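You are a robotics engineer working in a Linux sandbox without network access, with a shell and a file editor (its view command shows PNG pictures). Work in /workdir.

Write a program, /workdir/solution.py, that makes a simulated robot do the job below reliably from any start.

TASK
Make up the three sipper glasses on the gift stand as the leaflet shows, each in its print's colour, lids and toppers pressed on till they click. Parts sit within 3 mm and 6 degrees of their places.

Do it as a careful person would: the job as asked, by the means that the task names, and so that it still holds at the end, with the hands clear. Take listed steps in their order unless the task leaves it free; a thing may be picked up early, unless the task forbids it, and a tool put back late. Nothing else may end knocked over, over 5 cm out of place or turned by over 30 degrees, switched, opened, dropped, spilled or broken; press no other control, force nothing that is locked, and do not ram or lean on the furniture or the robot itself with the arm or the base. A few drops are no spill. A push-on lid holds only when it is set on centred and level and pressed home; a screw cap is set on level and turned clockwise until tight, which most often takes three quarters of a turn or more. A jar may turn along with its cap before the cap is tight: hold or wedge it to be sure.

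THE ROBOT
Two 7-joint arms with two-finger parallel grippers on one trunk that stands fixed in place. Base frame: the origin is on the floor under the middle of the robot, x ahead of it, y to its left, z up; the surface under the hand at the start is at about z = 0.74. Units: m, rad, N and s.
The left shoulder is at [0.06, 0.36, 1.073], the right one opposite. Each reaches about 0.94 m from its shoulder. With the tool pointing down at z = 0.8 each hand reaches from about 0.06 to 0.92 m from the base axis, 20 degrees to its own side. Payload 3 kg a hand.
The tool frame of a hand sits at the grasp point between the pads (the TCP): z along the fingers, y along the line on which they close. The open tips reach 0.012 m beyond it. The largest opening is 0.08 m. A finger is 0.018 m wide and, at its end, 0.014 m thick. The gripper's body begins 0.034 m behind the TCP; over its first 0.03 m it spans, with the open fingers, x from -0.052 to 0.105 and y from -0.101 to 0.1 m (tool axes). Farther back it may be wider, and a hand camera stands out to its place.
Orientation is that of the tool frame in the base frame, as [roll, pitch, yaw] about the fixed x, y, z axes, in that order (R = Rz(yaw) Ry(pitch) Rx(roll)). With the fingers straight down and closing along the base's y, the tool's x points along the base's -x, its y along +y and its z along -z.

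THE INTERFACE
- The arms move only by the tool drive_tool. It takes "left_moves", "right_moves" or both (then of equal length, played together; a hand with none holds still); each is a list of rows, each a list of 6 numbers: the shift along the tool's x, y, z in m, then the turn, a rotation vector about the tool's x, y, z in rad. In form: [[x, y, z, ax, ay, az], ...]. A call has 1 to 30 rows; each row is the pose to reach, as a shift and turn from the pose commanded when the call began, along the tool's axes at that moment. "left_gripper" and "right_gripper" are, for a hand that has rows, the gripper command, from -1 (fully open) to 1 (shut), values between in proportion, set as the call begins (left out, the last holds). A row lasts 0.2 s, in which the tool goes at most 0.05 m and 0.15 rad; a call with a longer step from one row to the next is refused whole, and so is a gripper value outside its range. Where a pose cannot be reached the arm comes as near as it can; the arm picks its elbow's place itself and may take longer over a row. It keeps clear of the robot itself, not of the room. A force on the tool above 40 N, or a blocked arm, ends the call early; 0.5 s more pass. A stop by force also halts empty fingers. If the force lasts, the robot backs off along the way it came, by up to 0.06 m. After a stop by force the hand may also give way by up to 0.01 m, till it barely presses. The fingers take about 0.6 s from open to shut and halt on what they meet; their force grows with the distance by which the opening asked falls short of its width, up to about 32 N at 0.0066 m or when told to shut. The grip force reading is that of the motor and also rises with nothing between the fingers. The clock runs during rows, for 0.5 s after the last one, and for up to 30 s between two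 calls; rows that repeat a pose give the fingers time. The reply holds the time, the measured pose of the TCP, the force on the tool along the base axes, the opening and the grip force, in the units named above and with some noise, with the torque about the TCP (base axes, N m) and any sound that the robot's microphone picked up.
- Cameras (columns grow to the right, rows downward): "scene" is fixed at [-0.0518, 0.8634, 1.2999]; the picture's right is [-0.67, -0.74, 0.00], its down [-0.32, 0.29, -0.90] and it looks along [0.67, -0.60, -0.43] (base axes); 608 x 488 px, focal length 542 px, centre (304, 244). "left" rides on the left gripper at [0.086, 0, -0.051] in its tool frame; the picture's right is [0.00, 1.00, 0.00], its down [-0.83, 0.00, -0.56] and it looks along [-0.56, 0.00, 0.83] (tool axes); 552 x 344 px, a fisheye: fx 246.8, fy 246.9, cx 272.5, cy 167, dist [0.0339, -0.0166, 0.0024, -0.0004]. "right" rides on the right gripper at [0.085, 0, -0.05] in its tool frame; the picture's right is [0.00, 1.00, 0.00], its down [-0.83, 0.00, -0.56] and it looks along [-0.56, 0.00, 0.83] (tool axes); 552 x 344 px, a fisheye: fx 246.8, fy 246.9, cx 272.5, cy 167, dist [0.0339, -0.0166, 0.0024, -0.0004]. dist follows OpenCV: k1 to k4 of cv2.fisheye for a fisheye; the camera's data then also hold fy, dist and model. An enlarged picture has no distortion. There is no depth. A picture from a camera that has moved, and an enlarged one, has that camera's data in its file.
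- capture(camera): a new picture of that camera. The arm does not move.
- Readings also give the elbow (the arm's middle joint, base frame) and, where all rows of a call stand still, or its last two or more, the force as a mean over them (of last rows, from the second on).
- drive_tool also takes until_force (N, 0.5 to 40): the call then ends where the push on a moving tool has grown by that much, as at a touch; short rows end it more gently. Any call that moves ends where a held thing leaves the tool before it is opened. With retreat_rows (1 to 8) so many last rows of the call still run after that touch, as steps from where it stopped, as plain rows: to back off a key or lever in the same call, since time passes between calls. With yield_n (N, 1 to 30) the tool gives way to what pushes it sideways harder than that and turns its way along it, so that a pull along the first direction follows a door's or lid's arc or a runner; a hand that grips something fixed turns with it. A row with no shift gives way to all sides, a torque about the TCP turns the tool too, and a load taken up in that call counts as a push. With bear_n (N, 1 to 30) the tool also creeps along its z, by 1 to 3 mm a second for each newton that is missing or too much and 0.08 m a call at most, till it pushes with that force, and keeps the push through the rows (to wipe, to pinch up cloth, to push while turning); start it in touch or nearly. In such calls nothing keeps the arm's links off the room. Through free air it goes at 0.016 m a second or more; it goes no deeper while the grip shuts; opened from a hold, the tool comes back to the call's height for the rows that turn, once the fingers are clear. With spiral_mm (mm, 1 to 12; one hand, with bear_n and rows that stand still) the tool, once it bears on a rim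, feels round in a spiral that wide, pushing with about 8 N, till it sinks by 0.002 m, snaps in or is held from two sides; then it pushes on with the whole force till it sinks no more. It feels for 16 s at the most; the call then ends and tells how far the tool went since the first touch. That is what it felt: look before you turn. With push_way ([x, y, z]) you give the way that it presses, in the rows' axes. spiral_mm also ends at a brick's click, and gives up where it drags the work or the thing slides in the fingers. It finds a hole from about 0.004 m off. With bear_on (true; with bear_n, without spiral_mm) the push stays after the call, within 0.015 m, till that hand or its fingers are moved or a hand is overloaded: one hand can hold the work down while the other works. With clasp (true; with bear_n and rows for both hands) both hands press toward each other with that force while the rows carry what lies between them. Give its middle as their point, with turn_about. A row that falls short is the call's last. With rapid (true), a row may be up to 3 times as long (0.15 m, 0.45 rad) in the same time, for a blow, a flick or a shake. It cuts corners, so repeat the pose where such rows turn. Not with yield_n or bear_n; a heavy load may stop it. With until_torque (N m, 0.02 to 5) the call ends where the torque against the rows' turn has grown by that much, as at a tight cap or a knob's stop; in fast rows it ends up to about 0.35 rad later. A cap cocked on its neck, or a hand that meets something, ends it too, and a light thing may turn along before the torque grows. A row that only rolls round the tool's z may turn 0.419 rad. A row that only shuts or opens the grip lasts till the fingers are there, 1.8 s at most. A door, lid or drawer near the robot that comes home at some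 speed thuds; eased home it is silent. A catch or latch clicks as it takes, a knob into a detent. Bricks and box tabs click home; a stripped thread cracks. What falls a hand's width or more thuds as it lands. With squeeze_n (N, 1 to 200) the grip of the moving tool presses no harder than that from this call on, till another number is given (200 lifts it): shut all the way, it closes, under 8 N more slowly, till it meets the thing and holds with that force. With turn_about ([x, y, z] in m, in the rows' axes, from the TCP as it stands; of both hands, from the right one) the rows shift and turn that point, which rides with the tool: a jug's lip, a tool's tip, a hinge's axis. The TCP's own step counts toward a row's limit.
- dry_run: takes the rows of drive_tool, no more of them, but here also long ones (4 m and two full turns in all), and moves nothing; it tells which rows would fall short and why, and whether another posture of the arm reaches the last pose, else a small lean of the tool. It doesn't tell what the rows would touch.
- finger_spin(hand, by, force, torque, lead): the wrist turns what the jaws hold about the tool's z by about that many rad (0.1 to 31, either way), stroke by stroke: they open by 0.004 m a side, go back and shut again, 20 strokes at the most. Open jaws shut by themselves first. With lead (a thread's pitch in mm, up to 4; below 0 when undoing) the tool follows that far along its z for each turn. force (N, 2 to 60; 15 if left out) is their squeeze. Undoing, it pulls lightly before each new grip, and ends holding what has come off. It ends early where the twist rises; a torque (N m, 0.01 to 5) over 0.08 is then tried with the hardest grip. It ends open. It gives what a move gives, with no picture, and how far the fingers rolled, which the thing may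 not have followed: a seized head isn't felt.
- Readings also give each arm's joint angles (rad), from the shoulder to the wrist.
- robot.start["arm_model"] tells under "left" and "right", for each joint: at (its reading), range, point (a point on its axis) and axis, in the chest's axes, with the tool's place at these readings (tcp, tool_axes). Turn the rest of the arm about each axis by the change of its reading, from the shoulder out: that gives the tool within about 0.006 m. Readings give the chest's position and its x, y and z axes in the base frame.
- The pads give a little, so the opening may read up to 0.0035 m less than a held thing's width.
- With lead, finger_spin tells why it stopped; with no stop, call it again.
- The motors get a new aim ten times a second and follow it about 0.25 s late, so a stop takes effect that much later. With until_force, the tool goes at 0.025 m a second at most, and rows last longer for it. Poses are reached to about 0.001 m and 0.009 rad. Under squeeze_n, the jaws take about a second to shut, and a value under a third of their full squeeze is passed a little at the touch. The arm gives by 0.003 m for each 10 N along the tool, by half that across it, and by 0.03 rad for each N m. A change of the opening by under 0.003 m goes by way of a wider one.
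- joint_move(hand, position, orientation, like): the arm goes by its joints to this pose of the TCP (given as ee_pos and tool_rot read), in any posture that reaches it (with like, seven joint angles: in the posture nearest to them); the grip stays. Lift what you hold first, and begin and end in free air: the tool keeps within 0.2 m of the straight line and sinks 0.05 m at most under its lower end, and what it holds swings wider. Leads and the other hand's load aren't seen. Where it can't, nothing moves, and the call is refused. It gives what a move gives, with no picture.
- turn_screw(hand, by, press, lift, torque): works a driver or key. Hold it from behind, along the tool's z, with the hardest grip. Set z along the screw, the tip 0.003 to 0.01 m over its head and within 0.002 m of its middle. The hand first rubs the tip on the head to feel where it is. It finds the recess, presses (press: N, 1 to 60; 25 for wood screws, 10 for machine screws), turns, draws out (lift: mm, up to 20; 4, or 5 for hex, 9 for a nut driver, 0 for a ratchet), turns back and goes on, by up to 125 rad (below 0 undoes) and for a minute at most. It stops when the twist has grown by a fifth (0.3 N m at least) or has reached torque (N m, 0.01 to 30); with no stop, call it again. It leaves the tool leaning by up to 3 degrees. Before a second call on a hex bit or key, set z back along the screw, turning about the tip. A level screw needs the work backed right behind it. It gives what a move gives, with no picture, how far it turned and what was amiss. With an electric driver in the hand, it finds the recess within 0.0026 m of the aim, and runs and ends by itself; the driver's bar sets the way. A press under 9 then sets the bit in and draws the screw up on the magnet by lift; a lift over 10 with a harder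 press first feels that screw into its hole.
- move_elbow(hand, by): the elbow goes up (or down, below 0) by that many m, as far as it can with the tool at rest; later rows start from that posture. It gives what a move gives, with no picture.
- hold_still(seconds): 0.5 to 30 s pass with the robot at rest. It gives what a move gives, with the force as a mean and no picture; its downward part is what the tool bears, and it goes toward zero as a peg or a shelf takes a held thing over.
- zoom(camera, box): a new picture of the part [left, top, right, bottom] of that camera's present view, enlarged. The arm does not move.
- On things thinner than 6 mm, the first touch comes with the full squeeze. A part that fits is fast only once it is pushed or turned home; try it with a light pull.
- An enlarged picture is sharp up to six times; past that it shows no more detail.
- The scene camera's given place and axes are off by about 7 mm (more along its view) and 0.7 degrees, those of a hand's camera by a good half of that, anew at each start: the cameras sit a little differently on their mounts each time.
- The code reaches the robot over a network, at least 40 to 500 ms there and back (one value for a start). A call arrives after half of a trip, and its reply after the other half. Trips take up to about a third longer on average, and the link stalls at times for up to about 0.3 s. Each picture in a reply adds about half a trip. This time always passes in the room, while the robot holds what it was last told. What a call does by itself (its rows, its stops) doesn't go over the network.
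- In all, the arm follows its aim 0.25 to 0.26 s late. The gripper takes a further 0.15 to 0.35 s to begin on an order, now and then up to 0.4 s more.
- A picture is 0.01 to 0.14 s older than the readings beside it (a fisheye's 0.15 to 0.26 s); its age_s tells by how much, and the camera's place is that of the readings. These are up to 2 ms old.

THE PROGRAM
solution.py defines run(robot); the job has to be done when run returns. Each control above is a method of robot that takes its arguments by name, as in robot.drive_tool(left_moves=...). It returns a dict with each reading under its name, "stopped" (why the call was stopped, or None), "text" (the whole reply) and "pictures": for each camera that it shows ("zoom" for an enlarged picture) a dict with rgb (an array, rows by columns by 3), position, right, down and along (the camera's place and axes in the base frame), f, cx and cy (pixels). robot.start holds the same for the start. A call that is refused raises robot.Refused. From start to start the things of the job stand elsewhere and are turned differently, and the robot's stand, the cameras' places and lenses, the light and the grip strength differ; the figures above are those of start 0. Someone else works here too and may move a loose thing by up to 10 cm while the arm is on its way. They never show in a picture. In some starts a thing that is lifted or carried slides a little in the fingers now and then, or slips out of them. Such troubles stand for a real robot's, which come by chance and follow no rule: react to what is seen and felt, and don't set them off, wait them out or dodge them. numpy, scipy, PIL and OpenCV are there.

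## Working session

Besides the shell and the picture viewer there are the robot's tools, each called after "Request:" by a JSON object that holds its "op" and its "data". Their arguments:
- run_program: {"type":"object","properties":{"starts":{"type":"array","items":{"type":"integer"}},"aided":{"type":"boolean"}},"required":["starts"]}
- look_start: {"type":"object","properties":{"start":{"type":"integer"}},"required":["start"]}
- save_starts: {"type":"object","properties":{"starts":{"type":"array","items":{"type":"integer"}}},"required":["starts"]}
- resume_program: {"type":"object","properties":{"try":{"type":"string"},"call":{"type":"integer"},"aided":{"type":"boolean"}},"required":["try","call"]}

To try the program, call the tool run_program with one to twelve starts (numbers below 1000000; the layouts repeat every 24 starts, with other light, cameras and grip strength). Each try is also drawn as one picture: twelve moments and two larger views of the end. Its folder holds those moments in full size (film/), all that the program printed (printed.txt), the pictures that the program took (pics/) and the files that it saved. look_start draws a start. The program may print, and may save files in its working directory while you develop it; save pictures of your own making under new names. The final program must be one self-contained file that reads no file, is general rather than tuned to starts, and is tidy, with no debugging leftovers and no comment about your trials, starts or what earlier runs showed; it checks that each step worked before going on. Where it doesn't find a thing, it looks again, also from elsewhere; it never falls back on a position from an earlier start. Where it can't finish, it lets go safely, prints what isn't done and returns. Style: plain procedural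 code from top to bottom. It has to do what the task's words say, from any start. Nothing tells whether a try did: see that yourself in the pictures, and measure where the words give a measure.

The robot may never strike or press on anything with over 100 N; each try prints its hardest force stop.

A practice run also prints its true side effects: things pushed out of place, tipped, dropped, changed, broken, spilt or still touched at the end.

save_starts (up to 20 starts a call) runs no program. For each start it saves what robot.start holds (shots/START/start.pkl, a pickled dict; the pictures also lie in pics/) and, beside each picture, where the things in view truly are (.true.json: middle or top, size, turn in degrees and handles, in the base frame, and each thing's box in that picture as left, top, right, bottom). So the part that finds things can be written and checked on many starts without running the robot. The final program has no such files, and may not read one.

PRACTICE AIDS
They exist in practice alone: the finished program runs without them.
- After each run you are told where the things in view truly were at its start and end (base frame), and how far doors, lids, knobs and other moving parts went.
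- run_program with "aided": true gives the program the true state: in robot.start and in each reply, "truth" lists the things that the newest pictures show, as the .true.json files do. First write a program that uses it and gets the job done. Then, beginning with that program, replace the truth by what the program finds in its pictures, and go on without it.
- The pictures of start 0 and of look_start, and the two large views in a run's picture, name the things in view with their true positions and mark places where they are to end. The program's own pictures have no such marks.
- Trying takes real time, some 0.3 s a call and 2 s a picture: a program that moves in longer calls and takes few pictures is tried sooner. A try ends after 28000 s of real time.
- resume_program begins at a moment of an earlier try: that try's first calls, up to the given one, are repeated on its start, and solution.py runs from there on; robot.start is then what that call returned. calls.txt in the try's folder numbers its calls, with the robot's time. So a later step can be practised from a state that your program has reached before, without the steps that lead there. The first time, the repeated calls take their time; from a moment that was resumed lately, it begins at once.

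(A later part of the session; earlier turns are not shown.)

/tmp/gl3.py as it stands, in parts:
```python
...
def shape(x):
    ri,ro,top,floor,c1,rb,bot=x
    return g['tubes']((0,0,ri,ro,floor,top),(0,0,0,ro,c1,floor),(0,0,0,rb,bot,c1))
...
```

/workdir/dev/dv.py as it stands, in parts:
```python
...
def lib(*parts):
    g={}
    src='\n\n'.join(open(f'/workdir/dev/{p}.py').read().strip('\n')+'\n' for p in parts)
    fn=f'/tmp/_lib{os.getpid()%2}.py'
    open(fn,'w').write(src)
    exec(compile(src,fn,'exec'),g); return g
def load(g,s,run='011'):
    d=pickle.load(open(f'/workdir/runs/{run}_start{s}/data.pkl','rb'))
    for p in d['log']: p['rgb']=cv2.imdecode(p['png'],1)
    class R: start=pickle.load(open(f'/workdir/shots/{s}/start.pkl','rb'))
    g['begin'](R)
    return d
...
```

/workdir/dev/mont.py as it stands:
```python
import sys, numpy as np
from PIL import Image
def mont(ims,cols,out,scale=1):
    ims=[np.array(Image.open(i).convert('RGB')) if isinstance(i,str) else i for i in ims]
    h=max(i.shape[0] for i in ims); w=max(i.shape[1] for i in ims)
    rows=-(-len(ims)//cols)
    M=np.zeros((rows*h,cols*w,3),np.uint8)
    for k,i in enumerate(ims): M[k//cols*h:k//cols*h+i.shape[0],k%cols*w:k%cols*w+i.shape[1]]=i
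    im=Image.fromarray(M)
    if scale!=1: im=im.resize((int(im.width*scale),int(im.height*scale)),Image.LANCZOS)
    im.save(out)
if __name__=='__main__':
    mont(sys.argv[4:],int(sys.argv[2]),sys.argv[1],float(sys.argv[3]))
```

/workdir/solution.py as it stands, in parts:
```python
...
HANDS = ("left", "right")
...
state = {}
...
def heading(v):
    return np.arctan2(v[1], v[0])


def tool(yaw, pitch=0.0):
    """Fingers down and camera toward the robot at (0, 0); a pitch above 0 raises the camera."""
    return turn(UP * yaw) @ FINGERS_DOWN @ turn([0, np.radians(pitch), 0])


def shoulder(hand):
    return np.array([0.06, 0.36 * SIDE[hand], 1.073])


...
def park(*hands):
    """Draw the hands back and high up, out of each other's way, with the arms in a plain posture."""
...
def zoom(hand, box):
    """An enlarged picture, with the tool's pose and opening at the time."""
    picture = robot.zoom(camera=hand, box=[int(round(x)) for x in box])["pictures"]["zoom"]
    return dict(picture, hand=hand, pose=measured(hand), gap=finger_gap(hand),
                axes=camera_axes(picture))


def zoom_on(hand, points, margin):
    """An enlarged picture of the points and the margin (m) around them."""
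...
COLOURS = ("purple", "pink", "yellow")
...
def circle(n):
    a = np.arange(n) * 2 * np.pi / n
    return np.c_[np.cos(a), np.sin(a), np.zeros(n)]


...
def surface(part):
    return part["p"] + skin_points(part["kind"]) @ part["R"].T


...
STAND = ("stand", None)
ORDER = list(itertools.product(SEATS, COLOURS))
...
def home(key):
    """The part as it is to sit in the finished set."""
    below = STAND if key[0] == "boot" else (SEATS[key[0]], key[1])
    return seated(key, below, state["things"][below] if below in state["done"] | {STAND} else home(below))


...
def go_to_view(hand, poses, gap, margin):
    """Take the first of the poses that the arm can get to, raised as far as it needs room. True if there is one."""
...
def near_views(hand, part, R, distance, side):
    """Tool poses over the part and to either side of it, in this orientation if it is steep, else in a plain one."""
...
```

View /workdir/start0/pics/000_scene.png

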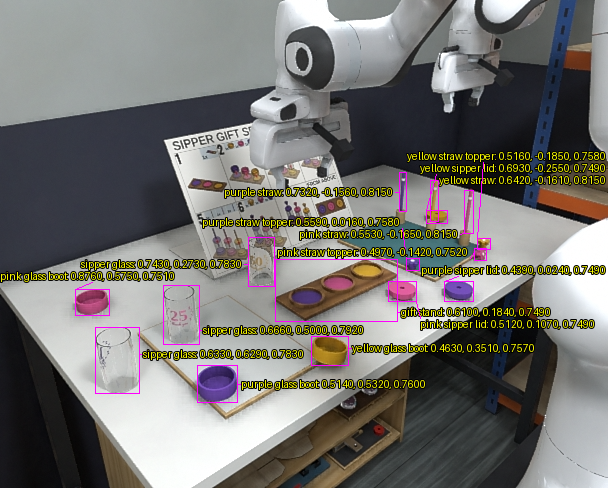

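```bash
cd /workdir
tail -32 runs/029_start93/calls.txt | cut -c1-200; ls runs/029_start93/pics | wc -l; ls runs/029_start93/pics | head -70 | tr '\n' ' '; cat runs/029_start93/pics/$(ls runs/029_start93/pics | grep json | tail -1); echo; cat dev/rp.py; cat dev/dbg.py; nproc
```

```text
703 1034.1 s dry_run
704 1040.6 s drive_tool
705 1042.9 s drive_tool
706 1043.1 s zoom
707 1044.8 s drive_tool
708 1046.1 s drive_tool
709 1046.2 s zoom
710 1047.1 s dry_run
711 1048.4 s drive_tool
712 1050.0 s drive_tool
713 1051.2 s drive_tool
714 1055.3 s drive_tool
715 1056.8 s drive_tool
716 1057.0 s dry_run
717 1062.2 s drive_tool
718 1063.3 s move_elbow
719 1064.6 s drive_tool
720 1064.8 s zoom
721 1066.3 s dry_run
722 1068.0 s drive_tool
723 1069.3 s drive_tool
724 1069.4 s zoom
725 1072.0 s drive_tool
726 1073.1 s drive_tool
727 1074.2 s drive_tool
728 1077.1 s drive_tool
729 1078.5 s drive_tool
730 1079.8 s drive_tool
731 1081.1 s drive_tool
732 1081.3 s zoom
733 1083.4 s drive_tool
734 1086.4 s joint_move
242
000_left.json 000_left.png 000_right.json 000_right.png 000_scene.json 000_scene.png 006_zoom.json 006_zoom.png 008_zoom.json 008_zoom.png 011_zoom.json 011_zoom.png 013_zoom.json 013_zoom.png 015_zoom.json 015_zoom.png 018_zoom.json 018_zoom.png 025_zoom.json 025_zoom.png 027_zoom.json 027_zoom.png 029_zoom.json 029_zoom.png 032_zoom.json 032_zoom.png 039_zoom.json 039_zoom.png 043_zoom.json 043_zoom.png 045_zoom.json 045_zoom.png 048_zoom.json 048_zoom.png 052_zoom.json 052_zoom.png 055_zoom.json 055_zoom.png 057_zoom.json 057_zoom.png 062_zoom.json 062_zoom.png 071_zoom.json 071_zoom.png 073_zoom.json 073_zoom.png 079_zoom.json 079_zoom.png 082_zoom.json 082_zoom.png 086_zoom.json 086_zoom.png 091_zoom.json 091_zoom.png 094_zoom.json 094_zoom.png 102_zoom.json 102_zoom.png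 106_zoom.json 106_zoom.png 109_zoom.json 109_zoom.png 113_zoom.json 113_zoom.png 117_zoom.json 117_zoom.png 121_zoom.json 121_zoom.png 151_zoom.json 151_zoom.png {"position": [0.5685, 0.0396, 1.0003], "right": [-0.9745, 0.2241, 0.0039], "down": [0.1858, 0.7978, 0.5736], "along": [0.1255, 0.5597, -0.8192], "f": 1437.3, "cx": 303.6, "cy": 184.3, "age_s": 0.193}
"""replay helper: r=Run('015_start2'); tag,args=r.snap(51)"""
from dv import *
from PIL import Image
class Run:
    def __init__(s,name,g=None):
        s.g=g or lib('p1','p2','p3','p4','p5'); s.dir=f'/workdir/runs/{name}/'
        d=pickle.load(open(s.dir+'log.pkl','rb')); s.log=d['log']; s.state=d['state']
        s.files=sorted(glob.glob(s.dir+'pics/*zoom*.png'),key=lambda f:int(os.path.basename(f).split('_')[0]))
        s.g['state'].clear(); s.g['state'].update(s.state); s.g['state'].setdefault('failed',[])
        s.g['can_take']=lambda *a:True
    def pic(s,p):
        return s.g['develop'](dict(p,rgb=np.array(Image.open(s.files[p['n']]).convert('RGB'))))
    def full(s,x):
        if isinstance(x,dict) and 'axes' in x and 'n' in x: return s.pic(x)
        if isinstance(x,(list,tuple)): return type(x)(map(s.full,x))
        return x
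    def snaps(s,tag): return [e for e in s.log if e[0]==tag]
    def use(s,e):
        a,st=pickle.loads(e[2]); s.g['state'].update(st); return s.full(a)
    def snap(s,tag,k): return s.use([e for e in s.log if e[0]==tag and e[1]==k][-1])
# ---- development wrappers
import time as _time, pickle as _pickle, traceback as _tb
np.set_printoptions(precision=4, suppress=True, linewidth=200)
_D = dict(n=0, t0=_time.time(), truth=[], log=[], k=0, out=open('log.txt', 'w'))
_KIND = {'glass boot': 'boot', 'sipper lid': 'lid', 'straw topper': 'topper', 'straw': 'straw', 'sipper glass': 'glass', 'gift stand': 'stand'}
_STANDS = {0: [0.61, 0.184], 1: [0.705, 0.213], 2: [0.716, 0.192], 3: [0.785, 0.153], 4: [0.614, 0.17], 5: [0.4, 0.213], 6: [0.622, 0.183], 7: [0.817, 0.185], 8: [0.723, 0.165], 9: [0.616, 0.085], 10: [0.599, 0.18], 11: [0.511, 0.202]}
_DROPS = {}
def _p(*a):
    print('%4d %4d' % (_time.time() - _D['t0'], state['reply'].get('clock', 0)), *a, file=_D['out'], flush=True)
def _truth(part):
    c = [t for t in _D['truth'] if [v for k, v in _KIND.items() if t['name'].endswith(k)][:1] == [part['kind']] and (part['kind'] in ('glass', 'stand') or t['name'].startswith(part['colour']))]
    return min(c, key=lambda t: np.linalg.norm(t['centre'] - part['p'])) if c else None
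def _err(part):
    if part is None: return 'None'
    t = _truth(part)
    s = '%s %s sc%d tilt%.1f' % ((part['colour'] or '-')[:3], part['kind'], 100 * part.get('score', 0), tilt(part))
    return s + (' err%s/%d' % (((part['p'] - t['centre'] - UP * .003 * (part['kind'] == 'stand')) * 1000).round(1), t['tilt']) if t else ' at %s' % part['p'].round(3))
def _save(tag, pictures, parts, known=()):
    ims = []
    for pic in pictures:
        im = np.clip(pic['rgb'] * 1.25, 0, 255).astype(np.uint8)
        for part in parts:
            if part:
                for u in outline(pic, part, known)[1]: cv2.circle(im, (int(u[0] * 8), int(u[1] * 8)), 6, (0, 255, 0), -1, cv2.LINE_AA, 3)
        ims.append(cv2.resize(im, (552, 552)))
    _D['k'] += 1
    cv2.imwrite('d%03d_%s.jpg' % (_D['k'], tag), np.hstack(ims)[..., ::-1])
    return 'd%03d' % _D['k']
def _light(x):
    if isinstance(x, dict) and 'rgb' in x: return {k: v for k, v in x.items() if k in ('position', 'axes', 'f', 'cx', 'cy', 'hand', 'pose', 'gap', 'n', 'truth')}
    if isinstance(x, (list, tuple)): return type(x)(map(_light, x))
    return x
def _snap(tag, *a):
    _D['log'].append((tag, _D['k'] + 1, _pickle.dumps((_light(a), {k: state[k] for k in ('things', 'done', 'mount_error', 'table') if k in state}))))
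def _wrap(name):
    def deco(f):
        g = globals()[name]
        globals()[name] = lambda *a, **k: f(g, *a, **k)
    return deco
def _watch(truth):
    cur = _D.get('key')
    for t in truth:
        if 'glass' == t['name'].split()[-1] or 'centre' not in t: continue
        old = _D.setdefault('seen', {}).get(t['name'])
        twins = sum(u['name'] == t['name'] for u in truth) > 1 or 'holder' in t['name']
        if old is not None and not twins and np.linalg.norm(np.subtract(old['centre'], t['centre'])) > 0.004:
            mine = any(t['name'].startswith(k[1]) and t['name'].endswith(k[0]) for k in _D.get('touched', []))
            if not mine: _p('!! TRUTH moved', t['name'], old['centre'], '>', t['centre'], t['tilt'])
        _D['seen'][t['name']] = t
class _Rob:
    def __init__(s, r): s.r = r; s.start = r.start; s.Refused = r.Refused
    def __getattr__(s, n):
        def call(**k):
            try: r = getattr(s.r, n)(**k)
            except s.Refused as e: _p('!! refused', n, str(e)[:150]); raise
            if n == 'zoom': _D['truth'] = r.get('truth', []); _watch(_D['truth'])
            if isinstance(r, dict) and 'right_elbow' in r:
                for h in HANDS:
                    q = np.array(r[h + '_joint angles']); e = r[h + '_elbow']
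                    if h == 'right' and e[1] < -0.43 or abs(q[2]) > 1.2:
                        if _D.get('elb', -99) < r['clock'] - 15: _p('!  elbow', n, h, e, q.round(1), r[h + '_ee_pos'])
                        _D['elb'] = r['clock']
            if n in ('move_elbow', 'joint_move'): _D[n] = _D.get(n, 0) + 1
            if 'leant' in r.get('text', '') if isinstance(r, dict) else 0: _p('!! leant', r['text'][r['text'].index('leant') - 30:][:90])
            if n in ('move_elbow', 'joint_move') and r['stopped']: _p('!!', n, r['stopped'][:120])
            if n == 'dry_run': _D['dry'] = _D.get('dry', 0) + 1
            if n == 'drive_tool' and (r['stopped'] and 'as was asked' not in r['stopped'] or r.get('heard', 'snap') != 'snap'): _p('!! drive:', (r['stopped'] or '')[:160], r.get('heard', ''))
            return r
        return call
@_wrap('zoom')
def _(g, *a):
    pic = g(*a); pic['n'] = _D['n']; pic['truth'] = _D['truth']; _D['n'] += 1; _D['log'].append(('pic', pic['n'], _light(pic))); return pic
@_wrap('move')
def _(g, hand, way, *a, **k):
    r = g(hand, way, *a, **k)
    if not r: _p('!! move failed', hand, way[-1][0].round(3), measured(hand)[0].round(3), 'gap', finger_gap(hand), state['reply']['text'][:0])
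    return r
@_wrap('go_to_view')
def _(g, *a):
    r = g(*a)
    if not r: _p('!! no view')
    return r
_ls = least_squares
def least_squares(f, x, **k):
    r = _ls(f, x, **k); _D['res'] = abs(f(r.x)); _D['x'] = r.x; return r
@_wrap('measure_mount')
def _(g, hand, target):
    r = g(hand, target); e = _D['x']
    _p('mount' if r else '!! mount', hand, r, (e[:3] * 1000).round(1), np.degrees(e[3:6]).round(2), 'n', (len(_D['res']) - 7) // 4, 'res', np.percentile(_D['res'], [50, 90, 100]).round(1), _err(dict(target, p=e[6:])), target['p'].round(2)); return r
@_wrap('find_painted')
def _(g, pictures):
    _snap('stock', pictures); g(pictures)
@_wrap('find_glasses')
def _(g, pictures):
    _snap('glasses', pictures); g(pictures); miss = [k for k in ORDER if k not in state['things']]
    _p('!! stock' if miss or _D.get('key') else 'stock', np.array(state['table']), 'missing', miss, ' '.join('%s%s:%d%s' % (k[0][0], str(k[1] or '-')[:2], 100 * v.get('score', 0), '/%d' % tilt(v) if tilt(v) > 8 else '') for k, v in state['things'].items() if k not in state['done'] and k[0] != 'holder'))
@_wrap('print_marks')
def _(g, *a):
    r = g(*a); _p('   marks', r.round()); return r
@_wrap('examine')
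def _(g, hand, part, R, known):
    r = g(hand, part, R, known); _snap('examine', r[1], part, known, r[0]); far = r[0] is None or np.linalg.norm(r[0]['p'] - part['p']) > 0.008
    _p('!! examine' if far else '  examine', hand, _err(r[0]), 'moved %.1f' % (1000 * np.linalg.norm(r[0]['p'] - part['p'])) if r[0] else '', r[1] and _save('examine', r[1], [r[0] or part], around(part, known))); return r
def _desc(h, P):
    return '%d/%d' % (np.degrees(wrist_turn(h, *P)), angle(P[1][:, 2], -UP) * np.sign(P[1][2, 0]))
@_wrap('approach')
def _(g, key, early):
    _D['key'] = key; _p('PICK', key, 'early' * early); _snap('pick', key); job = g(key, early)
    if not job: _p('!! no job', key)
    return job
@_wrap('grip')
def _(g, job):
    _D.setdefault('touched', []).append(job['key']); _snap('job', job); r = g(job); h = job['hand']
    _p('  picked' if r else '!! pick failed', job['key'], h, _desc(h, job['pose']), '>', _desc(h, job['put']), job['goal'].get('on', 'rest%d' % tilt(job['goal'])), 'gap', finger_gap(h), 'F', state['reply'][h + '_gripper_force'], 'off', ((measured(h)[0] - job['pose'][0]) * 1000).round(1), 'held', (job['held']['p'] * 1000).round(1) if 'held' in job else '')
    return r
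@_wrap('check_grip')
def _(g, job, pic):
    held = job['held']; r = g(job, pic); new = job['held']; _snap('grip', pic, held, new); part = carried(measured(job['hand']), new)
    odd = new is held or np.linalg.norm(new['p'] - held['p']) > 0.003 or angle(new['R'][:, 2], held['R'][:, 2]) > 3
    _p('!! grip' if odd else '  grip', _err(part), 'shift', ((new['p'] - held['p']) * 1000).round(1), 'turn %.1f' % angle(new['R'][:, 2], held['R'][:, 2]), _save('grip', [pic], [part])); return r
@_wrap('find_support')
def _(g, job, pictures):
    below = job['goal']['on']; old = state['things'][below]; _snap('support', job, pictures); ok = g(job, pictures); r = state['things'][below] if ok else None
    _p('  support' if r and np.linalg.norm(r['p'] - old['p']) < 0.005 else '!! support', _err(r), 'shift', ((r['p'] - old['p']) * 1000).round(1) if r else '', _save('support', pictures, [r or old], around(old, others(below, job['key'])))); return ok
@_wrap('push_in')
def _(g, job, nudge):
    r = g(job, nudge); c = carried(measured(job['hand']), job['held'])
    _p('  PUSH' if r else '!! PUSH', job['key'], r, nudge * 1000, ((c['p'] - job['goal']['p']) * 1000).round(1), state['heard']); return r
@_wrap('set_down')
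def _(g, job):
    t = state['reply']['clock']; r = g(job); c = carried(measured(job['hand']), job['held']); (r or state['reply']['clock'] > t) and _p('!  set down', job['key'], r, 'tilt', int(tilt(job['goal'])), ((c['p'] - job['goal']['p']) * 1000).round(1)); return r
@_wrap('put_aside')
def _(g, job):
    _p('!! put aside', job['key'], 'holds', holds(job)); _snap('aside', job); g(job)
@_wrap('sits_right')
def _(g, job):
    r = g(job); new = state['things'][job['key']]
    _p('  sits' if r else '!! sits', bool(r), _err(new), 'off', ((new['p'] - job['goal']['p']) * 1000).round(1)); return r
@_wrap('travel')
def _(g, hand, goal, gap=None, held=None):
    key = held and (held['kind'], held['colour'])
    if key in _D['drops'] and np.linalg.norm(goal[0] - measured(hand)[0]) > 0.08: _D['cut'] = _D['drops'].pop(key)
    return g(hand, goal, gap, held)
@_wrap('drive')
def _(g, hand, poses, gap=None, **k):
    if 'cut' not in _D: return g(hand, poses, gap, **k)
    f = _D.pop('cut'); n = max(1, int(f * len(poses)) - 2); g(hand, poses[:n]); g(hand, (poses[n:] + poses[-1:] * 3)[:3], finger_gap(hand) + 0.02)
    _p('!! FORCED DROP', _D['key'], f, poses[n - 1][0].round(3)); move(hand, [raised(measured(hand), 0.03)]); drive(hand, [measured(hand)] * 3, 0); return False
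@_wrap('run')
def _(g, machine):
    st = [t['centre'] for t in machine.start.get('truth', []) if t['name'] == 'gift stand']
    lay = min(_STANDS, key=lambda k: np.linalg.norm(np.subtract(_STANDS[k], st[0][:2]))) if st else None
    _D['drops'] = {(dict(b='boot', g='glass', l='lid', s='straw', t='topper')[w[0]], COLOURS[int(w[1])]): float(w[2:]) for w in _DROPS.get(lay, '').split()}
    print('layout', lay, __import__('os').getcwd(), _D['drops'], file=_D['out'])
    try: g(_Rob(machine))
    except Exception: print(_tb.format_exc()[-700:]); _p('!!', _tb.format_exc())
    _p('!  END', len(state['done']), 'pics', _D['n'], 'dry', _D.get('dry'), 'elbow', _D.get('move_elbow'), 'jm', _D.get('joint_move'), 'MB', __import__('resource').getrusage(0).ru_maxrss // 1024)
    _pickle.dump(dict(log=_D['log'], state={k: v for k, v in state.items() if k not in ('reply',)}), open('log.pkl', 'wb'))
2
```

```bash
cd /workdir && sed -n 520,680p solution.py; grep -n "def lifted" -A75 dev/p4.py; cat mk py
```

```text
        cell = int(np.clip(0.0009 / pixel_size(picture, part["p"]), 1, 8))
        maps = edge_maps(picture, cell)
        place, axes = camera(picture)
        q = np.float32((points - place) @ axes).T[:, None] + np.float32(shifts @ axes).T[..., None]
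        u, v = (np.clip(q[i] / q[2] * (picture["f"] / cell) + picture[middle] / cell + 0.5, 0, maps.shape[2 - i] - 1)
                .astype(np.int32) for i, middle in enumerate(("cx", "cy")))
        direction = np.round(heading(normals.T) * 8 / np.pi).astype(np.int32) % 8
        total += maps.take((direction * maps.shape[1] + v) * maps.shape[2] + u).sum(1) / 255
        count += len(points)
    return dict(part, p=part["p"] + shifts[total.argmax()], score=total.max() / count)


def grid(reach, step=0.002):
    steps = step * np.arange(-round(reach / step), round(reach / step) + 1)
    return np.array([(x, y, 0) for x in steps for y in steps if np.hypot(x, y) <= reach + step / 2])


def cube(reach, step):
    return np.vstack([grid(reach, step) + UP * z for z in step * np.arange(-2, 3)])


def edge_offsets(picture, part, known, window):
    """For each outline point the distance (m) to the edge nearby, its weight and its change with the pose."""
    points, pixels, normals = outline(picture, part, known)
    size = pixel_size(picture, part["p"])
    width = max(window / size, 1.2)
    steps = np.linspace(-2 * width, 2 * width, 2 * int(np.clip(3 * width, 5, 30)) + 1)
    edges = sample(picture["edges"], pixels[:, None] + steps[:, None] * normals[:, None])
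    strength = edge_strength(edges, normals[:, :1], normals[:, 1:])
    peak = (strength[:, 1:-1] >= strength[:, :-2]) & (strength[:, 1:-1] > strength[:, 2:])
    merit = peak * trust(strength[:, 1:-1]) * np.exp(-0.5 * (steps[1:-1] / width) ** 2)
    rows, best = np.arange(len(points)), merit.argmax(1)
    a, b, c = (strength[rows, best + i] for i in range(3))
    offset = steps[best + 1] + (steps[1] - steps[0]) * np.clip((a - c) / (2 * (a - 2 * b + c) - 1e-9), -0.5, 0.5)
    slope = np.stack([((project(picture, points + 1e-4 * e) - pixels) * normals).sum(1) for e in np.eye(3)], 1)
    slope *= size / 1e-4
    return offset * size, merit[rows, best], np.c_[slope, np.cross(points - part["p"], slope)]


def fit(pictures, part, doubt, known=(), frame=np.eye(3), windows=(1.5, 1.2, 1, 0.7, 0.5, 0.35, 0.3, 0.3)):
    """Pull a part onto the pictures' edges; its score is the share of its outline that lies on them.

    doubt: how far the given pose may be off along (mm) and about (degrees) the frame's axes.
    """
    both = np.kron(np.eye(2), frame)
    prior = both @ np.diag(np.r_[np.divide(doubt[:3], 1000), np.radians(doubt[3:])] ** -2.0) @ both.T
    start = part
    for window in np.divide(windows, 1000):
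        found = [edge_offsets(picture, part, known, window) for picture in pictures]
        offset, weight, slope = (np.concatenate(column) for column in zip(*found))
        if len(offset) < 20:
            return dict(start, score=0.0)
        score = weight.mean()
        weight = weight / (0.0003 + window / 2) ** 2
        away = np.r_[part["p"] - start["p"], turn_vector(part["R"] @ start["R"].T)]
        step = np.linalg.solve(slope.T @ (slope * weight[:, None]) + prior,
                               slope.T @ (weight * offset) - prior @ away)
        part = dict(part, p=part["p"] + step[:3], R=turn(step[3:]) @ part["R"], score=score)
    return part


def colour_agreement(pictures, part, known):
    """How well the part's colour fills its outline and ends there."""
    agreed = [[False]]
    for picture in pictures:
        _, pixels, normals = outline(picture, part, known)
        step = normals * max(0.0012 / pixel_size(picture, part["p"]), 2)
        beside = np.vstack([pixels + step, pixels - step])
        place = camera(picture)[0]
        far = place + rays(picture, beside) * (np.linalg.norm(part["p"] - place) + 0.08)
        covered = behind(picture, part, far)
        judged = ~behind_hand(picture, far)
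        for other in known:
            judged &= covered | ~behind(picture, other, far, -0.001)
        agreed.append(((sample(picture["masks"][part["colour"]], beside) > 0.5) == covered)[judged])
    return np.concatenate(agreed).mean()


def straw_paint(pictures, straw, height, known):
    """How much of a straw's colour shows at this height on its axis; a half where that can't be seen."""
    axis, painted = straw["R"][:, 2], [[0.5]]
    for picture in pictures:
        place = camera(picture)[0]
        facing = unit(np.cross(axis, np.cross(place - straw["p"], axis)))
        points = straw["p"] + radius("straw") * facing + (height + np.linspace(-0.0015, 0.0015, 9))[:, None] * axis
        shown = (sample(picture["clear"], project(picture, points)) > 0.99) & ~behind_hand(picture, points)
        for other in known:
            beyond = 0.15 * (other["colour"] == straw["colour"] and other["kind"] not in ("glass", "holder"))
            shown &= ~behind(picture, other, points + beyond * unit(points - place), -0.001)
        painted.append(sample(picture["masks"][straw["colour"]], project(picture, points))[shown])
    return np.concatenate(painted).mean()


def edges_explained(pictures, part, known):
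    """The share of the edges on the part's surface that its outline accounts for."""
    explained, total = 0.0, 1e-6
    for picture in pictures:
        pixels = np.int32(outline(picture, part, known)[1] + 0.5)
        if len(pixels) > 2:
            left, top, width, height = cv2.boundingRect(pixels)
            strong = trust(picture["sharp"][top:top + height, left:left + width] / 2) ** 2
            within, drawn = np.zeros((2, height, width), np.uint8)
            cv2.fillConvexPoly(within, cv2.convexHull(pixels - [left, top]), 1)
            drawn[pixels[:, 1] - top, pixels[:, 0] - left] = 1
            reach = 1.6 + 0.0006 / pixel_size(picture, part["p"])
            near = cv2.distanceTransform(1 - drawn, cv2.DIST_L2, 3) < reach
            within &= picture["masks"][part["colour"]][top:top + height, left:left + width]
            explained += (strong * within * near).sum()
            total += (strong * within).sum()
    return explained / total


def best_match(pictures, guesses, shifts, doubt, known=(), frame=np.eye(3), tries=3):
    """Slide every guess over the pictures, fit the most promising ones and give the best."""
    def judged(part):
        if part["kind"] == "glass" or not part["colour"]:
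            return part
        score = part["score"] * colour_agreement(pictures, part, known)
        if part["kind"] != "straw":
            return dict(part, score=score * edges_explained(pictures, part, known))
        runs_on = straw_paint(pictures, part, -half_height("straw") - 0.006, known) > 0.7
        return dict(part, score=score / 2 if runs_on else score)

    slid = sorted((slide(pictures, guess, shifts, known) for guess in guesses), key=by_score)
    slid = sorted(map(judged, slid[:8 * tries]), key=by_score)
    return min((judged(fit(pictures, guess, doubt, known, frame)) for guess in slid[:tries]), key=by_score)


def by_score(part):
    return -part["score"]


# ------------------------------------------------------------------ finding the things

HINT = 0.12     # the least score that is worth a closer look
LIKELY = 0.24   # the least score that counts where there is other reason to expect the thing
FOUND = 0.3     # the least score that counts as a sighting
SURE = {"boot": 0.6, "glass": 0.65, "lid": 0.65, "straw": 0.52, "topper": 0.52}
CORNERS = list(itertools.product((0, 1), repeat=3))
CELL = 0.004
CELLS = np.dstack(np.meshgrid(np.arange(0.15, 1.2, CELL), np.arange(-0.75, 0.9, CELL), [MAT], indexing="ij"))
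STAND_HEIGHT = 0.752
GLASS_MOUTH = 0.835
TABLE_DEPTH = 0.69
RESTING_TILTS = {"boot": (0, 10, 22, 90, 160, 180), "glass": (0, 90), "lid": (0, 10, 22, 90, 160, 180),
                 "straw": (90,), "topper": (0, 18, 62, 72, 90, 162, 180)}
PROPPED_TILTS = {"glass": (0, 8, 16, 76, 83, 90, 97, 104), "straw": (76, 83, 90, 97, 104)}


@functools.lru_cache(None)
def resting_turns(kind, propped):
    """The ways a part may rest on level ground, or else propped on other things."""
    long = kind in ("glass", "straw")
    rolls = range(0, 60, 15) if kind == "topper" else (0,)
    turns = []
    for lean in np.radians(PROPPED_TILTS.get(kind, range(0, 181, 15)) if propped else RESTING_TILTS[kind]):
        count = int(np.sin(lean) * (60 if long else 24)) + 1
        turns += [turn(UP * way) @ turn([0, lean, 0]) @ turn(UP * np.radians(roll))
                  for way in np.arange(count) * 2 * np.pi / count for roll in rolls[::1 + (count > 12)]]
    return turns

277:def lifted(hand, pose, gap, points, held=None, margin=0.015):
278-    """The pose, raised until it is free."""
279-    while pose[0][2] < 1.1 and not is_free(hand, pose, gap, points, held, margin):
280-        pose = raised(pose, 0.004)
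281-    return pose
282-
283-
284-def travel(hand, goal, gap=None, held=None):
285-    """Go to the goal over all that is in the way; a held part stays low, so that it can't fall far. True on arrival."""
286-    start = measured(hand)
287-    points = obstacles(held and (held["kind"], held["colour"]))
288-    inner, height = state["table"][2] + 0.11, min(start[0][2], HIGH)
289-    least = (min if held else max)(height, goal[0][2])
290-    corners = [(np.r_[p[0], max(p[1], limit), least], R)
291-               for (p, R), limit in ((start, -1), (start, inner), (goal, inner), (goal, -1))]
292-    way, heights = corners[:1] + poses_through(hand, corners, 0.03), []
293-    for pose in way:
294-        pose = within_reach(hand, *raised(pose, max(0, height - least)))
295-        heights.append(lifted(hand, pose, max(gap or 0, finger_gap(hand)), points, held)[0][2])
296-        height = heights[-1] - 0.03
297-    apart = abs(np.arange(len(way))[:, None] - np.arange(len(way)))
298-    heights = (heights - 0.03 * np.maximum(apart - 1, 0)).max(1)
299-    way = [within_reach(hand, *raised(pose, height - least)) for pose, height in zip(way, heights)]
300-    if move(hand, way, gap) and raise_elbow(hand):
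301-        return is_near(measured(hand), goal, 0.002, 1) or move(hand, [goal])
302-    if not raise_elbow(hand):
303-        move(hand, way[np.argmin([np.linalg.norm(p - measured(hand)[0]) for p, _ in way])::-1])
304-    return False
#!/bin/bash
# ./mk [dbg]  builds solution.py
cd /workdir
python3 - "$@" <<'P'
import sys
parts=['p1','p2','p3','p4','p5']+sys.argv[1:]
open('solution.py','w').write('\n\n'.join(open(f'dev/{p}.py').read().strip('\n')+'\n' for p in parts))
P
python3 -m py_compile solution.py && wc -l solution.py; rm -rf __pycache__
#!/bin/bash
PYTHONPATH=/workdir/dev:$PYTHONPATH exec python3 "$@"
```

```bash
cd /workdir && cat dev/dv.py; grep -n "def around" -A8 dev/p3.py; grep -n "def views_of" -A8 dev/p3.py; grep -n "def blanked" -A8 dev/p3.py;  grep -n "def cover" -A12 dev/p3.py; grep -n "def surface" -B1 -A12 dev/p*.py | head -40; grep -n "def find_stand" -A32 dev/p3.py; sed -n 140,160p dev/p4.py; sed -n 262,277p dev/p4.py; ls shots | tr '\n' ' '
```

```text
import sys,pickle,glob,time,importlib,os
import numpy as np,cv2
sys.path.insert(0,'/workdir/dev')
from mont import mont
np.set_printoptions(precision=4,suppress=True,linewidth=160)
def lib(*parts):
    g={}
    src='\n\n'.join(open(f'/workdir/dev/{p}.py').read().strip('\n')+'\n' for p in parts)
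    fn=f'/tmp/_lib{os.getpid()%2}.py'
    open(fn,'w').write(src)
    exec(compile(src,fn,'exec'),g); return g
def load(g,s,run='011'):
    d=pickle.load(open(f'/workdir/runs/{run}_start{s}/data.pkl','rb'))
    for p in d['log']: p['rgb']=cv2.imdecode(p['png'],1)
    class R: start=pickle.load(open(f'/workdir/shots/{s}/start.pkl','rb'))
    g['begin'](R)
    return d
KIND={'glass boot':'boot','sipper lid':'lid','straw topper':'topper','straw':'straw','sipper glass':'glass','gift stand':'stand'}
def kind(t):
    for k,v in KIND.items():
        if t['name'].endswith(k): return v
def colour(t):
    c=t['name'].split()[0]
    return c if c in('purple','pink','yellow') else None
def draw(g,pic,items,gain=1.3,others=(),size=6):
    im=np.clip(pic['rgb']*gain,0,255).astype(np.uint8).copy()
    for part in items:
        for u in g['outline'](pic,part,others)[1]: cv2.circle(im,(int(u[0]*8),int(u[1]*8)),size,(0,255,0),-1,cv2.LINE_AA,3)
    return im
def label(im,s,y=20):
    cv2.putText(im,s,(5,y),0,0.7,(255,0,0),2); return im
STARTS=[0,1,2,5,7,8,9,10]
253:def around(part, known):
254-    return [other for other in known if other is not part and np.linalg.norm(other["p"] - part["p"]) < 0.2]
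255-
256-
257-def find(pictures, kind, colour, known, prop=None):
258-    """Sightings of such a part that are none of the known things, the best one first.
259-
260-    prop: the kind of thing that the part is taken to lie on or lean on, as it may after a drop.
261-    """
246:def views_of(pictures, part):
247-    """Up to three pictures of one hand that show the part well."""
248-    shares = [(in_view(picture, part) - 20 * pixel_size(picture, part["p"]), i) for i, picture in enumerate(pictures)]
249-    good = [pictures[i] for share, i in sorted(shares, reverse=True) if share > 0.6 * max(shares)[0] > 0.1]
250-    return max(([picture for picture in good if picture["hand"] == hand][:3] for hand in HANDS), key=len)
251-
252-
253-def around(part, known):
254-    return [other for other in known if other is not part and np.linalg.norm(other["p"] - part["p"]) < 0.2]
234:def blanked(picture, mask):
235-    """A copy of the picture in which the masked pixels count as hidden."""
236-    clear = picture["clear"] & ~mask
237-    return dict(picture, clear=clear, edges=picture["edges"] * clear[..., None], maps={})
238-
239-
240-def in_view(picture, part):
241-    """The share of the part that lies within the picture and clear of the hand."""
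242-    points = surface(part)[::7]
63:def cover(picture, points, grow):
64-    """The pixels that the hull of the points covers."""
65-    place, axes = camera(picture)
66-    points = points[(points - place) @ axes[:, 2] > 0.02]
67-    mask = np.zeros(picture["rgb"].shape[:2], np.uint8)
68-    if len(points):
69-        hull = cv2.convexHull(np.int32(np.clip(project(picture, points), -20000, 20000)))
70-        cv2.fillConvexPoly(mask, hull, 1)
71-        cv2.polylines(mask, [hull], True, 1, 1 + int(2 * grow / pixel_size(picture, points.mean(0))))
72-    return mask > 0
73-
74-
75-def unexplained(picture, known, grow=0.002):
dev/p3.py-48-
dev/p3.py:49:def surface(part):
dev/p3.py-50-    return part["p"] + skin_points(part["kind"]) @ part["R"].T
dev/p3.py-51-
dev/p3.py-52-
dev/p3.py-53-def hand_corners(pose, gap):
dev/p3.py-54-    return pose[0] + hand_boxes(gap)[:, [0, 1, 2], CORNERS] @ pose[1].T
dev/p3.py-55-
dev/p3.py-56-
dev/p3.py-57-def on_table(p, margin=0.0):
dev/p3.py-58-    near, far, right, left = state["table"]
dev/p3.py-59-    return ((p[..., 0] > near + margin) & (p[..., 0] < far - margin)
dev/p3.py-60-            & (p[..., 1] > right + margin) & (p[..., 1] < left - margin))
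dev/p3.py-61-
182:def find_stand(pictures):
183-    """The stand, as a wooden board with a purple, a pink and a yellow place in a row."""
184-    maps = {name: overhead(pictures, lambda picture: picture["masks"][name]) for name in COLOURS + ("wood",)}
185-    marks = [("wood", x, y) for x in np.linspace(-0.115, 0.115, 9) for y in (-0.038, 0.038)]
186-    marks += [(colour, POCKETS[colour] + x, y) for colour in COLOURS for x, y, _ in 0.016 * circle(6)]
187-    middles = np.argwhere((cv2.blur(maps["wood"], (25, 25)) > 0.15) & on_table(CELLS))
188-    yaws = np.radians(np.arange(0, 360, 3))
189-    votes = np.zeros((len(yaws), len(middles)))
190-    for row, yaw in zip(votes, yaws):
191-        for name, x, y in marks:
192-            row += sample(maps[name], (middles + turn(UP * yaw)[:2, :2] @ [x, y] / CELL)[:, ::-1]) / len(marks)
193-    if votes.size == 0 or votes.max() < 0.45:
194-        return None
195-    i, j = np.unravel_index(votes.argmax(), votes.shape)
196-    p = np.r_[CELLS[tuple(middles[j])][:2], STAND_HEIGHT]
197-    guesses = [thing("stand", None, p, turn(UP * (yaws[i] + a))) for a in np.radians(np.arange(-6, 7, 1.5))]
198-    views = sorted(pictures, key=lambda picture: -in_view(picture, guesses[0]))[:2]
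199-    return best_match(views, guesses, grid(0.01, 0.001), [3, 3, 0.1, 0.01, 0.01, 2])
200-
201-
202-def peaks(density, blur, least):
203-    """The places on the table where a blurred map is highest, the best one first."""
204-    density = cv2.GaussianBlur(density, (0, 0), blur / CELL)
205-    top = (density == ndimage.maximum_filter(density, 7)) & (density > least) & on_table(CELLS)
206-    return CELLS[top][np.argsort(-density[top])][:8]
207-
208-
209-def guesses_for(pictures, kind, colour, known, prop):
210-    """Groups of poses to try, one group for each place where the pictures hint at such a part."""
211-    def paint(picture):
212-        return picture["masks"][colour]
213-
214-    base = GLASS_MOUTH if prop == "glass" else TABLE
def best_put(hand, held, goal, points, bound=np.inf):
    gap = GRIPS[held["kind"]][2] + SPARE
    floor = (goal["p"][2] - drop(goal["kind"], goal["R"]) if "on" in goal else ground(goal["p"])) - 0.005
    return cheapest(hand, [(pose_cost(hand, pose, gap, points) + MARGINAL * (stretch(hand, *pose) > 0.708), pose)
                           for pose in put_poses(held, goal)
                           if pose[1][2, 2] < -0.33 and hand_corners(pose, gap)[:6, :, 2].min() > floor], bound)


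def lying(key, spot, lean, yaw=0.0):
    """The part on the ground at this spot, leaning by so many degrees toward the yaw."""
    R = turn(UP * yaw) @ turn([0, np.radians(lean), 0])
    return dict(thing(*key, np.r_[spot[:2], ground(spot) + drop(key[0], R)], R), yaw_step=15)


def free_spots(key, points):
    """Level spots of the table with room around them, for either hand and for both."""
    spots = CELLS[::5, ::5][on_table(CELLS[::5, ::5], 0.06)]
    spots = spots[np.ptp(ground(spots[:, None] + 0.05 * circle(16)), axis=1) == 0]
    tall = np.vstack([points[points[:, 2] > MAT + 0.03]] + [surface(home(("lid", name))) for name in COLOURS])
    size = max(radius(key[0]), half_height(key[0]))
    free, wide = (KDTree(cloud[:, :2]).query(spots[:, :2])[0] - size for cloud in (points, tall))
                            key=lambda other: np.linalg.norm(things[other]["p"] - things[key]["p"]))
    return next((other for count, other in enumerate(loose) if could_move(key, gone=loose[:count + 1])), None)


def is_free(hand, pose, gap, points, held=None, margin=0.015):
    """Whether the hand and what it holds keep this margin at the pose."""
    if held:
        skin = surface(held)
        if box_distances(pose, np.array([[skin.min(0), skin.max(0)]]).transpose(0, 2, 1), points)[0] < margin:
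            return False
        if (pose[0] + skin @ pose[1].T)[:, 2].min() < MAT + margin:
            return False
    return pose[0][2] > MAT + 0.015 + margin and min(room(hand, pose, gap, points)) > margin


def lifted(hand, pose, gap, points, held=None, margin=0.015):
0 1 10 11 2 24 25 26 27 3 4 5 6 7 8 9 
```

Request:
{"op": "save_starts", "data": {"starts": [93,94,88,87]}}

```text
shots/93: start.pkl, pics/000_scene.true.json, pics/000_right.true.json, pics/000_left.true.json
shots/94: start.pkl, pics/000_scene.true.json, pics/000_right.true.json, pics/000_left.true.json
shots/88: start.pkl, pics/000_scene.true.json, pics/000_right.true.json, pics/000_left.true.json
shots/87: start.pkl, pics/000_scene.true.json, pics/000_right.true.json, pics/000_left.true.json
```

```bash
cd /workdir && cat > dev/recal.py <<'E'
"""recover the state after the first survey + mount calibration of a clean run from its pictures"""
from dv import *
import json
from PIL import Image
out={}
for s in map(int,sys.argv[1:]):
    g=lib('p1','p2','p3','p4','p5'); st=g['state']
    class R: start=pickle.load(open(f'/workdir/shots/{s}/start.pkl','rb'))
    g['begin'](R); st.update(things={},done=set(),failed=[],detours=0,job=None,mats=np.zeros(g['CELLS'].shape[:2]))
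    files=sorted(glob.glob(f'runs/029_start{s}/pics/*zoom*.png'),key=lambda f:int(os.path.basename(f).split('_')[0]))
    def pic(i,hand):
        j=json.load(open(files[i][:-3]+'json')); p={k:(np.array(v) if isinstance(v,list) else v) for k,v in j.items()}
        ax=g['camera_axes'](p); off,m=st['mount'][hand]; Rr=ax@m.T
        return dict(p,rgb=np.array(Image.open(files[i]).convert('RGB')),hand=hand,axes=ax,pose=(p['position']-Rr@off,Rr),gap=0.0)
    pics=[g['develop'](pic(i,'left' if i<6 else 'right')) for i in range(10)]
    g['find_painted'](pics)
    n=[10]
    def zo(hand,*a): n[0]+=1; return pic(n[0]-1,hand)
    g.update(zoom_on=zo,go_to_view=lambda *a:True,park=lambda *a:None)
    print(s,g['measure_mounts'](),n,{h:np.r_[e[:3]*1000,np.degrees(e[3:])].round(2) for h,e in st['mount_error'].items()})
    g['find_painted'](pics); st['mats']=g['find_mats'](pics,g['others']())
    pickle.dump({k:v for k,v in st.items() if k!='reply'},open(f'/workdir/dev/state{s}.pkl','wb'))
E
time ./py dev/recal.py 93 94 88 87
```

```text
93 True [26] {'left': array([-1.08,  4.36,  5.18,  0.04, -0.27, -0.34]), 'right': array([-2.11,  1.15,  8.51, -0.3 , -0.33,  0.01])}
94 True [26] {'left': array([-2.97,  1.96, -2.87, -0.17,  0.13,  0.28]), 'right': array([ 1.66,  0.41, -7.92, -0.33,  0.42, -0.28])}
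88 True [26] {'left': array([-5.61,  0.25, -5.71,  0.18, -0.35, -0.14]), 'right': array([ 1.04, -1.09, -2.07,  0.02,  0.02,  0.39])}
87 True [26] {'left': array([-2.29, -3.35,  5.44,  0.2 , -0.36, -0.23]), 'right': array([-1.04, -5.6 ,  6.4 ,  0.06,  0.05,  0.1 ])}
real	3m56.558s
user	3m45.759s
sys	0m3.569s
```

```bash
cd /workdir && cat > dev/mkexp.py <<'E'
"""mkexp.py BODY: solution.py = p1..p5 + embedded end states of run 029 + dev/BODY.py"""
import sys,pickle,base64,zlib,numpy as np,io,contextlib
ns={}
with contextlib.redirect_stdout(io.StringIO()): 
    a=sys.argv; sys.argv=['x']; exec(open('dev/off.py').read(),ns); sys.argv=a
S={}
for s,clock in ((93,1086),(94,1066),(88,928),(87,1508)):
    st=pickle.load(open(f'dev/state{s}.pkl','rb'))
    for h in st['lens']: st['lens'][h]={k:(np.zeros(v.shape,np.uint8) if k=='rgb' else v) for k,v in st['lens'][h].items()}
    S[clock]=(s,st,ns['D'][s])
src='\n\n'.join(open(f'dev/{p}.py').read().strip('\n')+'\n' for p in ('p1','p2','p3','p4','p5'))
src+='\nimport pickle,zlib,base64\n_S=pickle.loads(zlib.decompress(base64.b64decode(%r)))\n'%base64.b64encode(zlib.compress(pickle.dumps(S))).decode()
src+='''
np.set_printoptions(precision=4, suppress=True, linewidth=200)
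def setup(machine):
    global robot
    robot=machine; s,st,d=_S[min(_S,key=lambda c:abs(c+15-machine.start['clock']))]
    state.update(st); state['reply']=machine.start; th=state['things']
    for key in ORDER:
        r=d[3+COLOURS.index(key[1])]; i=dict(boot=0,glass=1,straw=2,lid=3,topper=4)[key[0]]
        g=home(key); g['p'][:2]=np.array(r[2*i:2*i+2])/1000; th[key]=g; state['done'].add(key)
    return s
'''
src+=open(f'dev/{sys.argv[1]}.py').read()
open('solution.py','w').write(src)
E
cat > dev/x_collect.py <<'E'
def run(machine):
    s=setup(machine); th=state['things']; log=[]
    for hand in ('right',):
        park(*HANDS)
        for colour in COLOURS:
            top=th['topper',colour]; pocket=home(('boot',colour))['mouth']
            for yaw in (0,60):
                R=tool(heading(top['p']-shoulder(hand))+np.radians(yaw))
                for name,d,side in (('a',0.11,0.07),('b',0.11,-0.07),('c',0.05,0)):
                    if not go_to_view(hand,near_views(hand,top,R,d,side),0.04,0.015): print('no view',colour,yaw,name); continue
                    for tag,pts,m in (('one',np.vstack([surface(top)[::9],pocket+0.034*circle(12)]),0.008),('all',np.vstack([surface(top)[::9],surface(th[STAND])[::9]]),0.008)):
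                        p=zoom_on(hand,pts,m); log.append(dict(p,colour=colour,yaw=yaw,name=name,tag=tag,rgb=None,png=cv2.imencode('.png',p['rgb'])[1]))
    t=robot.zoom(camera='scene',box=[0,0,608,488])['truth']
    pickle.dump(dict(log=log,truth=t,state={k:v for k,v in state.items() if k!='reply'}),open('data.pkl','wb'))
    print(s,len(log),t[0])
E
python3 dev/mkexp.py x_collect && python3 -m py_compile solution.py; for s in 93 94 88 87; do tail -1 runs/029_start$s/calls.txt; done
```

```text
734 1086.4 s joint_move
680 1066.2 s joint_move
613 928.3 s joint_move
1469 1507.6 s joint_move
```

Request:
{"op": "resume_program", "data": {"try": "029_start93", "call": 734, "aided": true}}

```text
start 93: the program ran to its end; ended at 1155 s after 82 calls; force stops 0; side effects: none; picture: runs/031_start93/film.png
truly, at the start (base frame, m): gift stand middle [0.606, 0.203, 0.749], turned -104.0 degrees; purple glass boot middle [0.74, 0.256, 0.751], turned -147.0 degrees; sipper glass middle [0.403, 0.41, 0.765], turned 98.0 degrees; purple straw middle [0.686, -0.175, 0.815], turned 0.0 degrees; pink glass boot middle [0.476, 0.544, 0.76], turned 51.0 degrees; sipper glass middle [0.465, 0.252, 0.783], turned 0.0 degrees; pink straw middle [0.506, -0.175, 0.815], turned 0.0 degrees; yellow glass boot middle [0.742, 0.448, 0.76], turned 61.0 degrees; sipper glass middle [0.585, 0.557, 0.792], turned -5.0 degrees; yellow straw middle [0.596, -0.175, 0.815], turned 0.0 degrees; purple sipper lid middle [0.49, -0.296, 0.749], turned -112.0 degrees; purple straw topper middle [0.561, -0.14, 0.758], turned -23.0 degrees; pink sipper lid middle [0.823, -0.215, 0.749], turned 161.0 degrees; pink straw topper middle [0.65, -0.193, 0.758], turned 103.0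 degrees; yellow sipper lid middle [0.735, -0.006, 0.757], turned 164.0 degrees; yellow straw topper middle [0.769, -0.291, 0.749], turned -13.0 degrees
truly, at the end (base frame, m): gift stand middle [0.606, 0.203, 0.749], turned -104.0 degrees; purple glass boot middle [0.625, 0.282, 0.763], turned -101.0 degrees; sipper glass middle [0.624, 0.282, 0.798], turned -116.0 degrees; purple straw middle [0.624, 0.282, 0.826], turned 31.0 degrees; pink glass boot middle [0.607, 0.204, 0.763], turned 7.0 degrees; sipper glass middle [0.608, 0.204, 0.798], turned -29.0 degrees; pink straw middle [0.608, 0.204, 0.826], turned 32.0 degrees; yellow glass boot middle [0.588, 0.123, 0.763], turned 17.0 degrees; sipper glass middle [0.588, 0.124, 0.798], turned -78.0 degrees; yellow straw middle [0.588, 0.125, 0.826], turned 34.0 degrees; purple sipper lid middle [0.624, 0.282, 0.843], turned -51.0 degrees; purple straw topper middle [0.624, 0.282, 0.891], turned -43.0 degrees; pink sipper lid middle [0.608, 0.204, 0.843], turned 149.0 degrees; pink straw topper middle [0.609, 0.206, 0.891], turned -163.0 degrees; yellow sipper lid middle [0.588, 0.124, 0.843], turned 157.0 degrees; yellow straw topper middle [0.588, 0.125, 0.891], turned 77.0 degrees
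94 36 {'name': 'gift stand', 'centre': [0.606, 0.203, 0.749], 'size': [0.25, 0.092, 0.019], 'yaw': -104.0, 'tilt': 0, 'foot_top_z': [0.74, 0.759]}
```

```bash
cd /workdir && sed -i "s/abs(c+15-machine/abs(c-machine/" dev/mkexp.py && python3 dev/mkexp.py x_collect
```

```text
(no output)
```

Request:
{"op": "resume_program", "data": {"try": "029_start93", "call": 734, "aided": true}}

```text
start 93: the program ran to its end; ended at 1154 s after 80 calls; force stops 0; side effects: none; picture: runs/032_start93/film.png
truly, at the start (base frame, m): gift stand middle [0.606, 0.203, 0.749], turned -104.0 degrees; purple glass boot middle [0.74, 0.256, 0.751], turned -147.0 degrees; sipper glass middle [0.403, 0.41, 0.765], turned 98.0 degrees; purple straw middle [0.686, -0.175, 0.815], turned 0.0 degrees; pink glass boot middle [0.476, 0.544, 0.76], turned 51.0 degrees; sipper glass middle [0.465, 0.252, 0.783], turned 0.0 degrees; pink straw middle [0.506, -0.175, 0.815], turned 0.0 degrees; yellow glass boot middle [0.742, 0.448, 0.76], turned 61.0 degrees; sipper glass middle [0.585, 0.557, 0.792], turned -5.0 degrees; yellow straw middle [0.596, -0.175, 0.815], turned 0.0 degrees; purple sipper lid middle [0.49, -0.296, 0.749], turned -112.0 degrees; purple straw topper middle [0.561, -0.14, 0.758], turned -23.0 degrees; pink sipper lid middle [0.823, -0.215, 0.749], turned 161.0 degrees; pink straw topper middle [0.65, -0.193, 0.758], turned 103.0 degrees; yellow sipper lid middle [0.735, -0.006, 0.757], turned 164.0 degrees; yellow straw topper middle [0.769, -0.291, 0.749], turned -13.0 degrees
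truly, at the end (base frame, m): gift stand middle [0.606, 0.203, 0.749], turned -104.0 degrees; purple glass boot middle [0.625, 0.282, 0.763], turned -101.0 degrees; sipper glass middle [0.624, 0.282, 0.798], turned -116.0 degrees; purple straw middle [0.624, 0.282, 0.826], turned 31.0 degrees; pink glass boot middle [0.607, 0.204, 0.763], turned 7.0 degrees; sipper glass middle [0.608, 0.204, 0.798], turned -29.0 degrees; pink straw middle [0.608, 0.204, 0.826], turned 32.0 degrees; yellow glass boot middle [0.588, 0.123, 0.763], turned 17.0 degrees; sipper glass middle [0.588, 0.124, 0.798], turned -78.0 degrees; yellow straw middle [0.588, 0.125, 0.826], turned 34.0 degrees; purple sipper lid middle [0.624, 0.282, 0.843], turned -51.0 degrees; purple straw topper middle [0.624, 0.282, 0.891], turned -43.0 degrees; pink sipper lid middle [0.608, 0.204, 0.843], turned 149.0 degrees; pink straw topper middle [0.609, 0.206, 0.891], turned -163.0 degrees; yellow sipper lid middle [0.588, 0.124, 0.843], turned 157.0 degrees; yellow straw topper middle [0.588, 0.125, 0.891], turned 77.0 degrees
93 36 {'name': 'gift stand', 'centre': [0.606, 0.203, 0.749], 'size': [0.25, 0.092, 0.019], 'yaw': -104.0, 'tilt': 0, 'foot_top_z': [0.74, 0.759]}
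```

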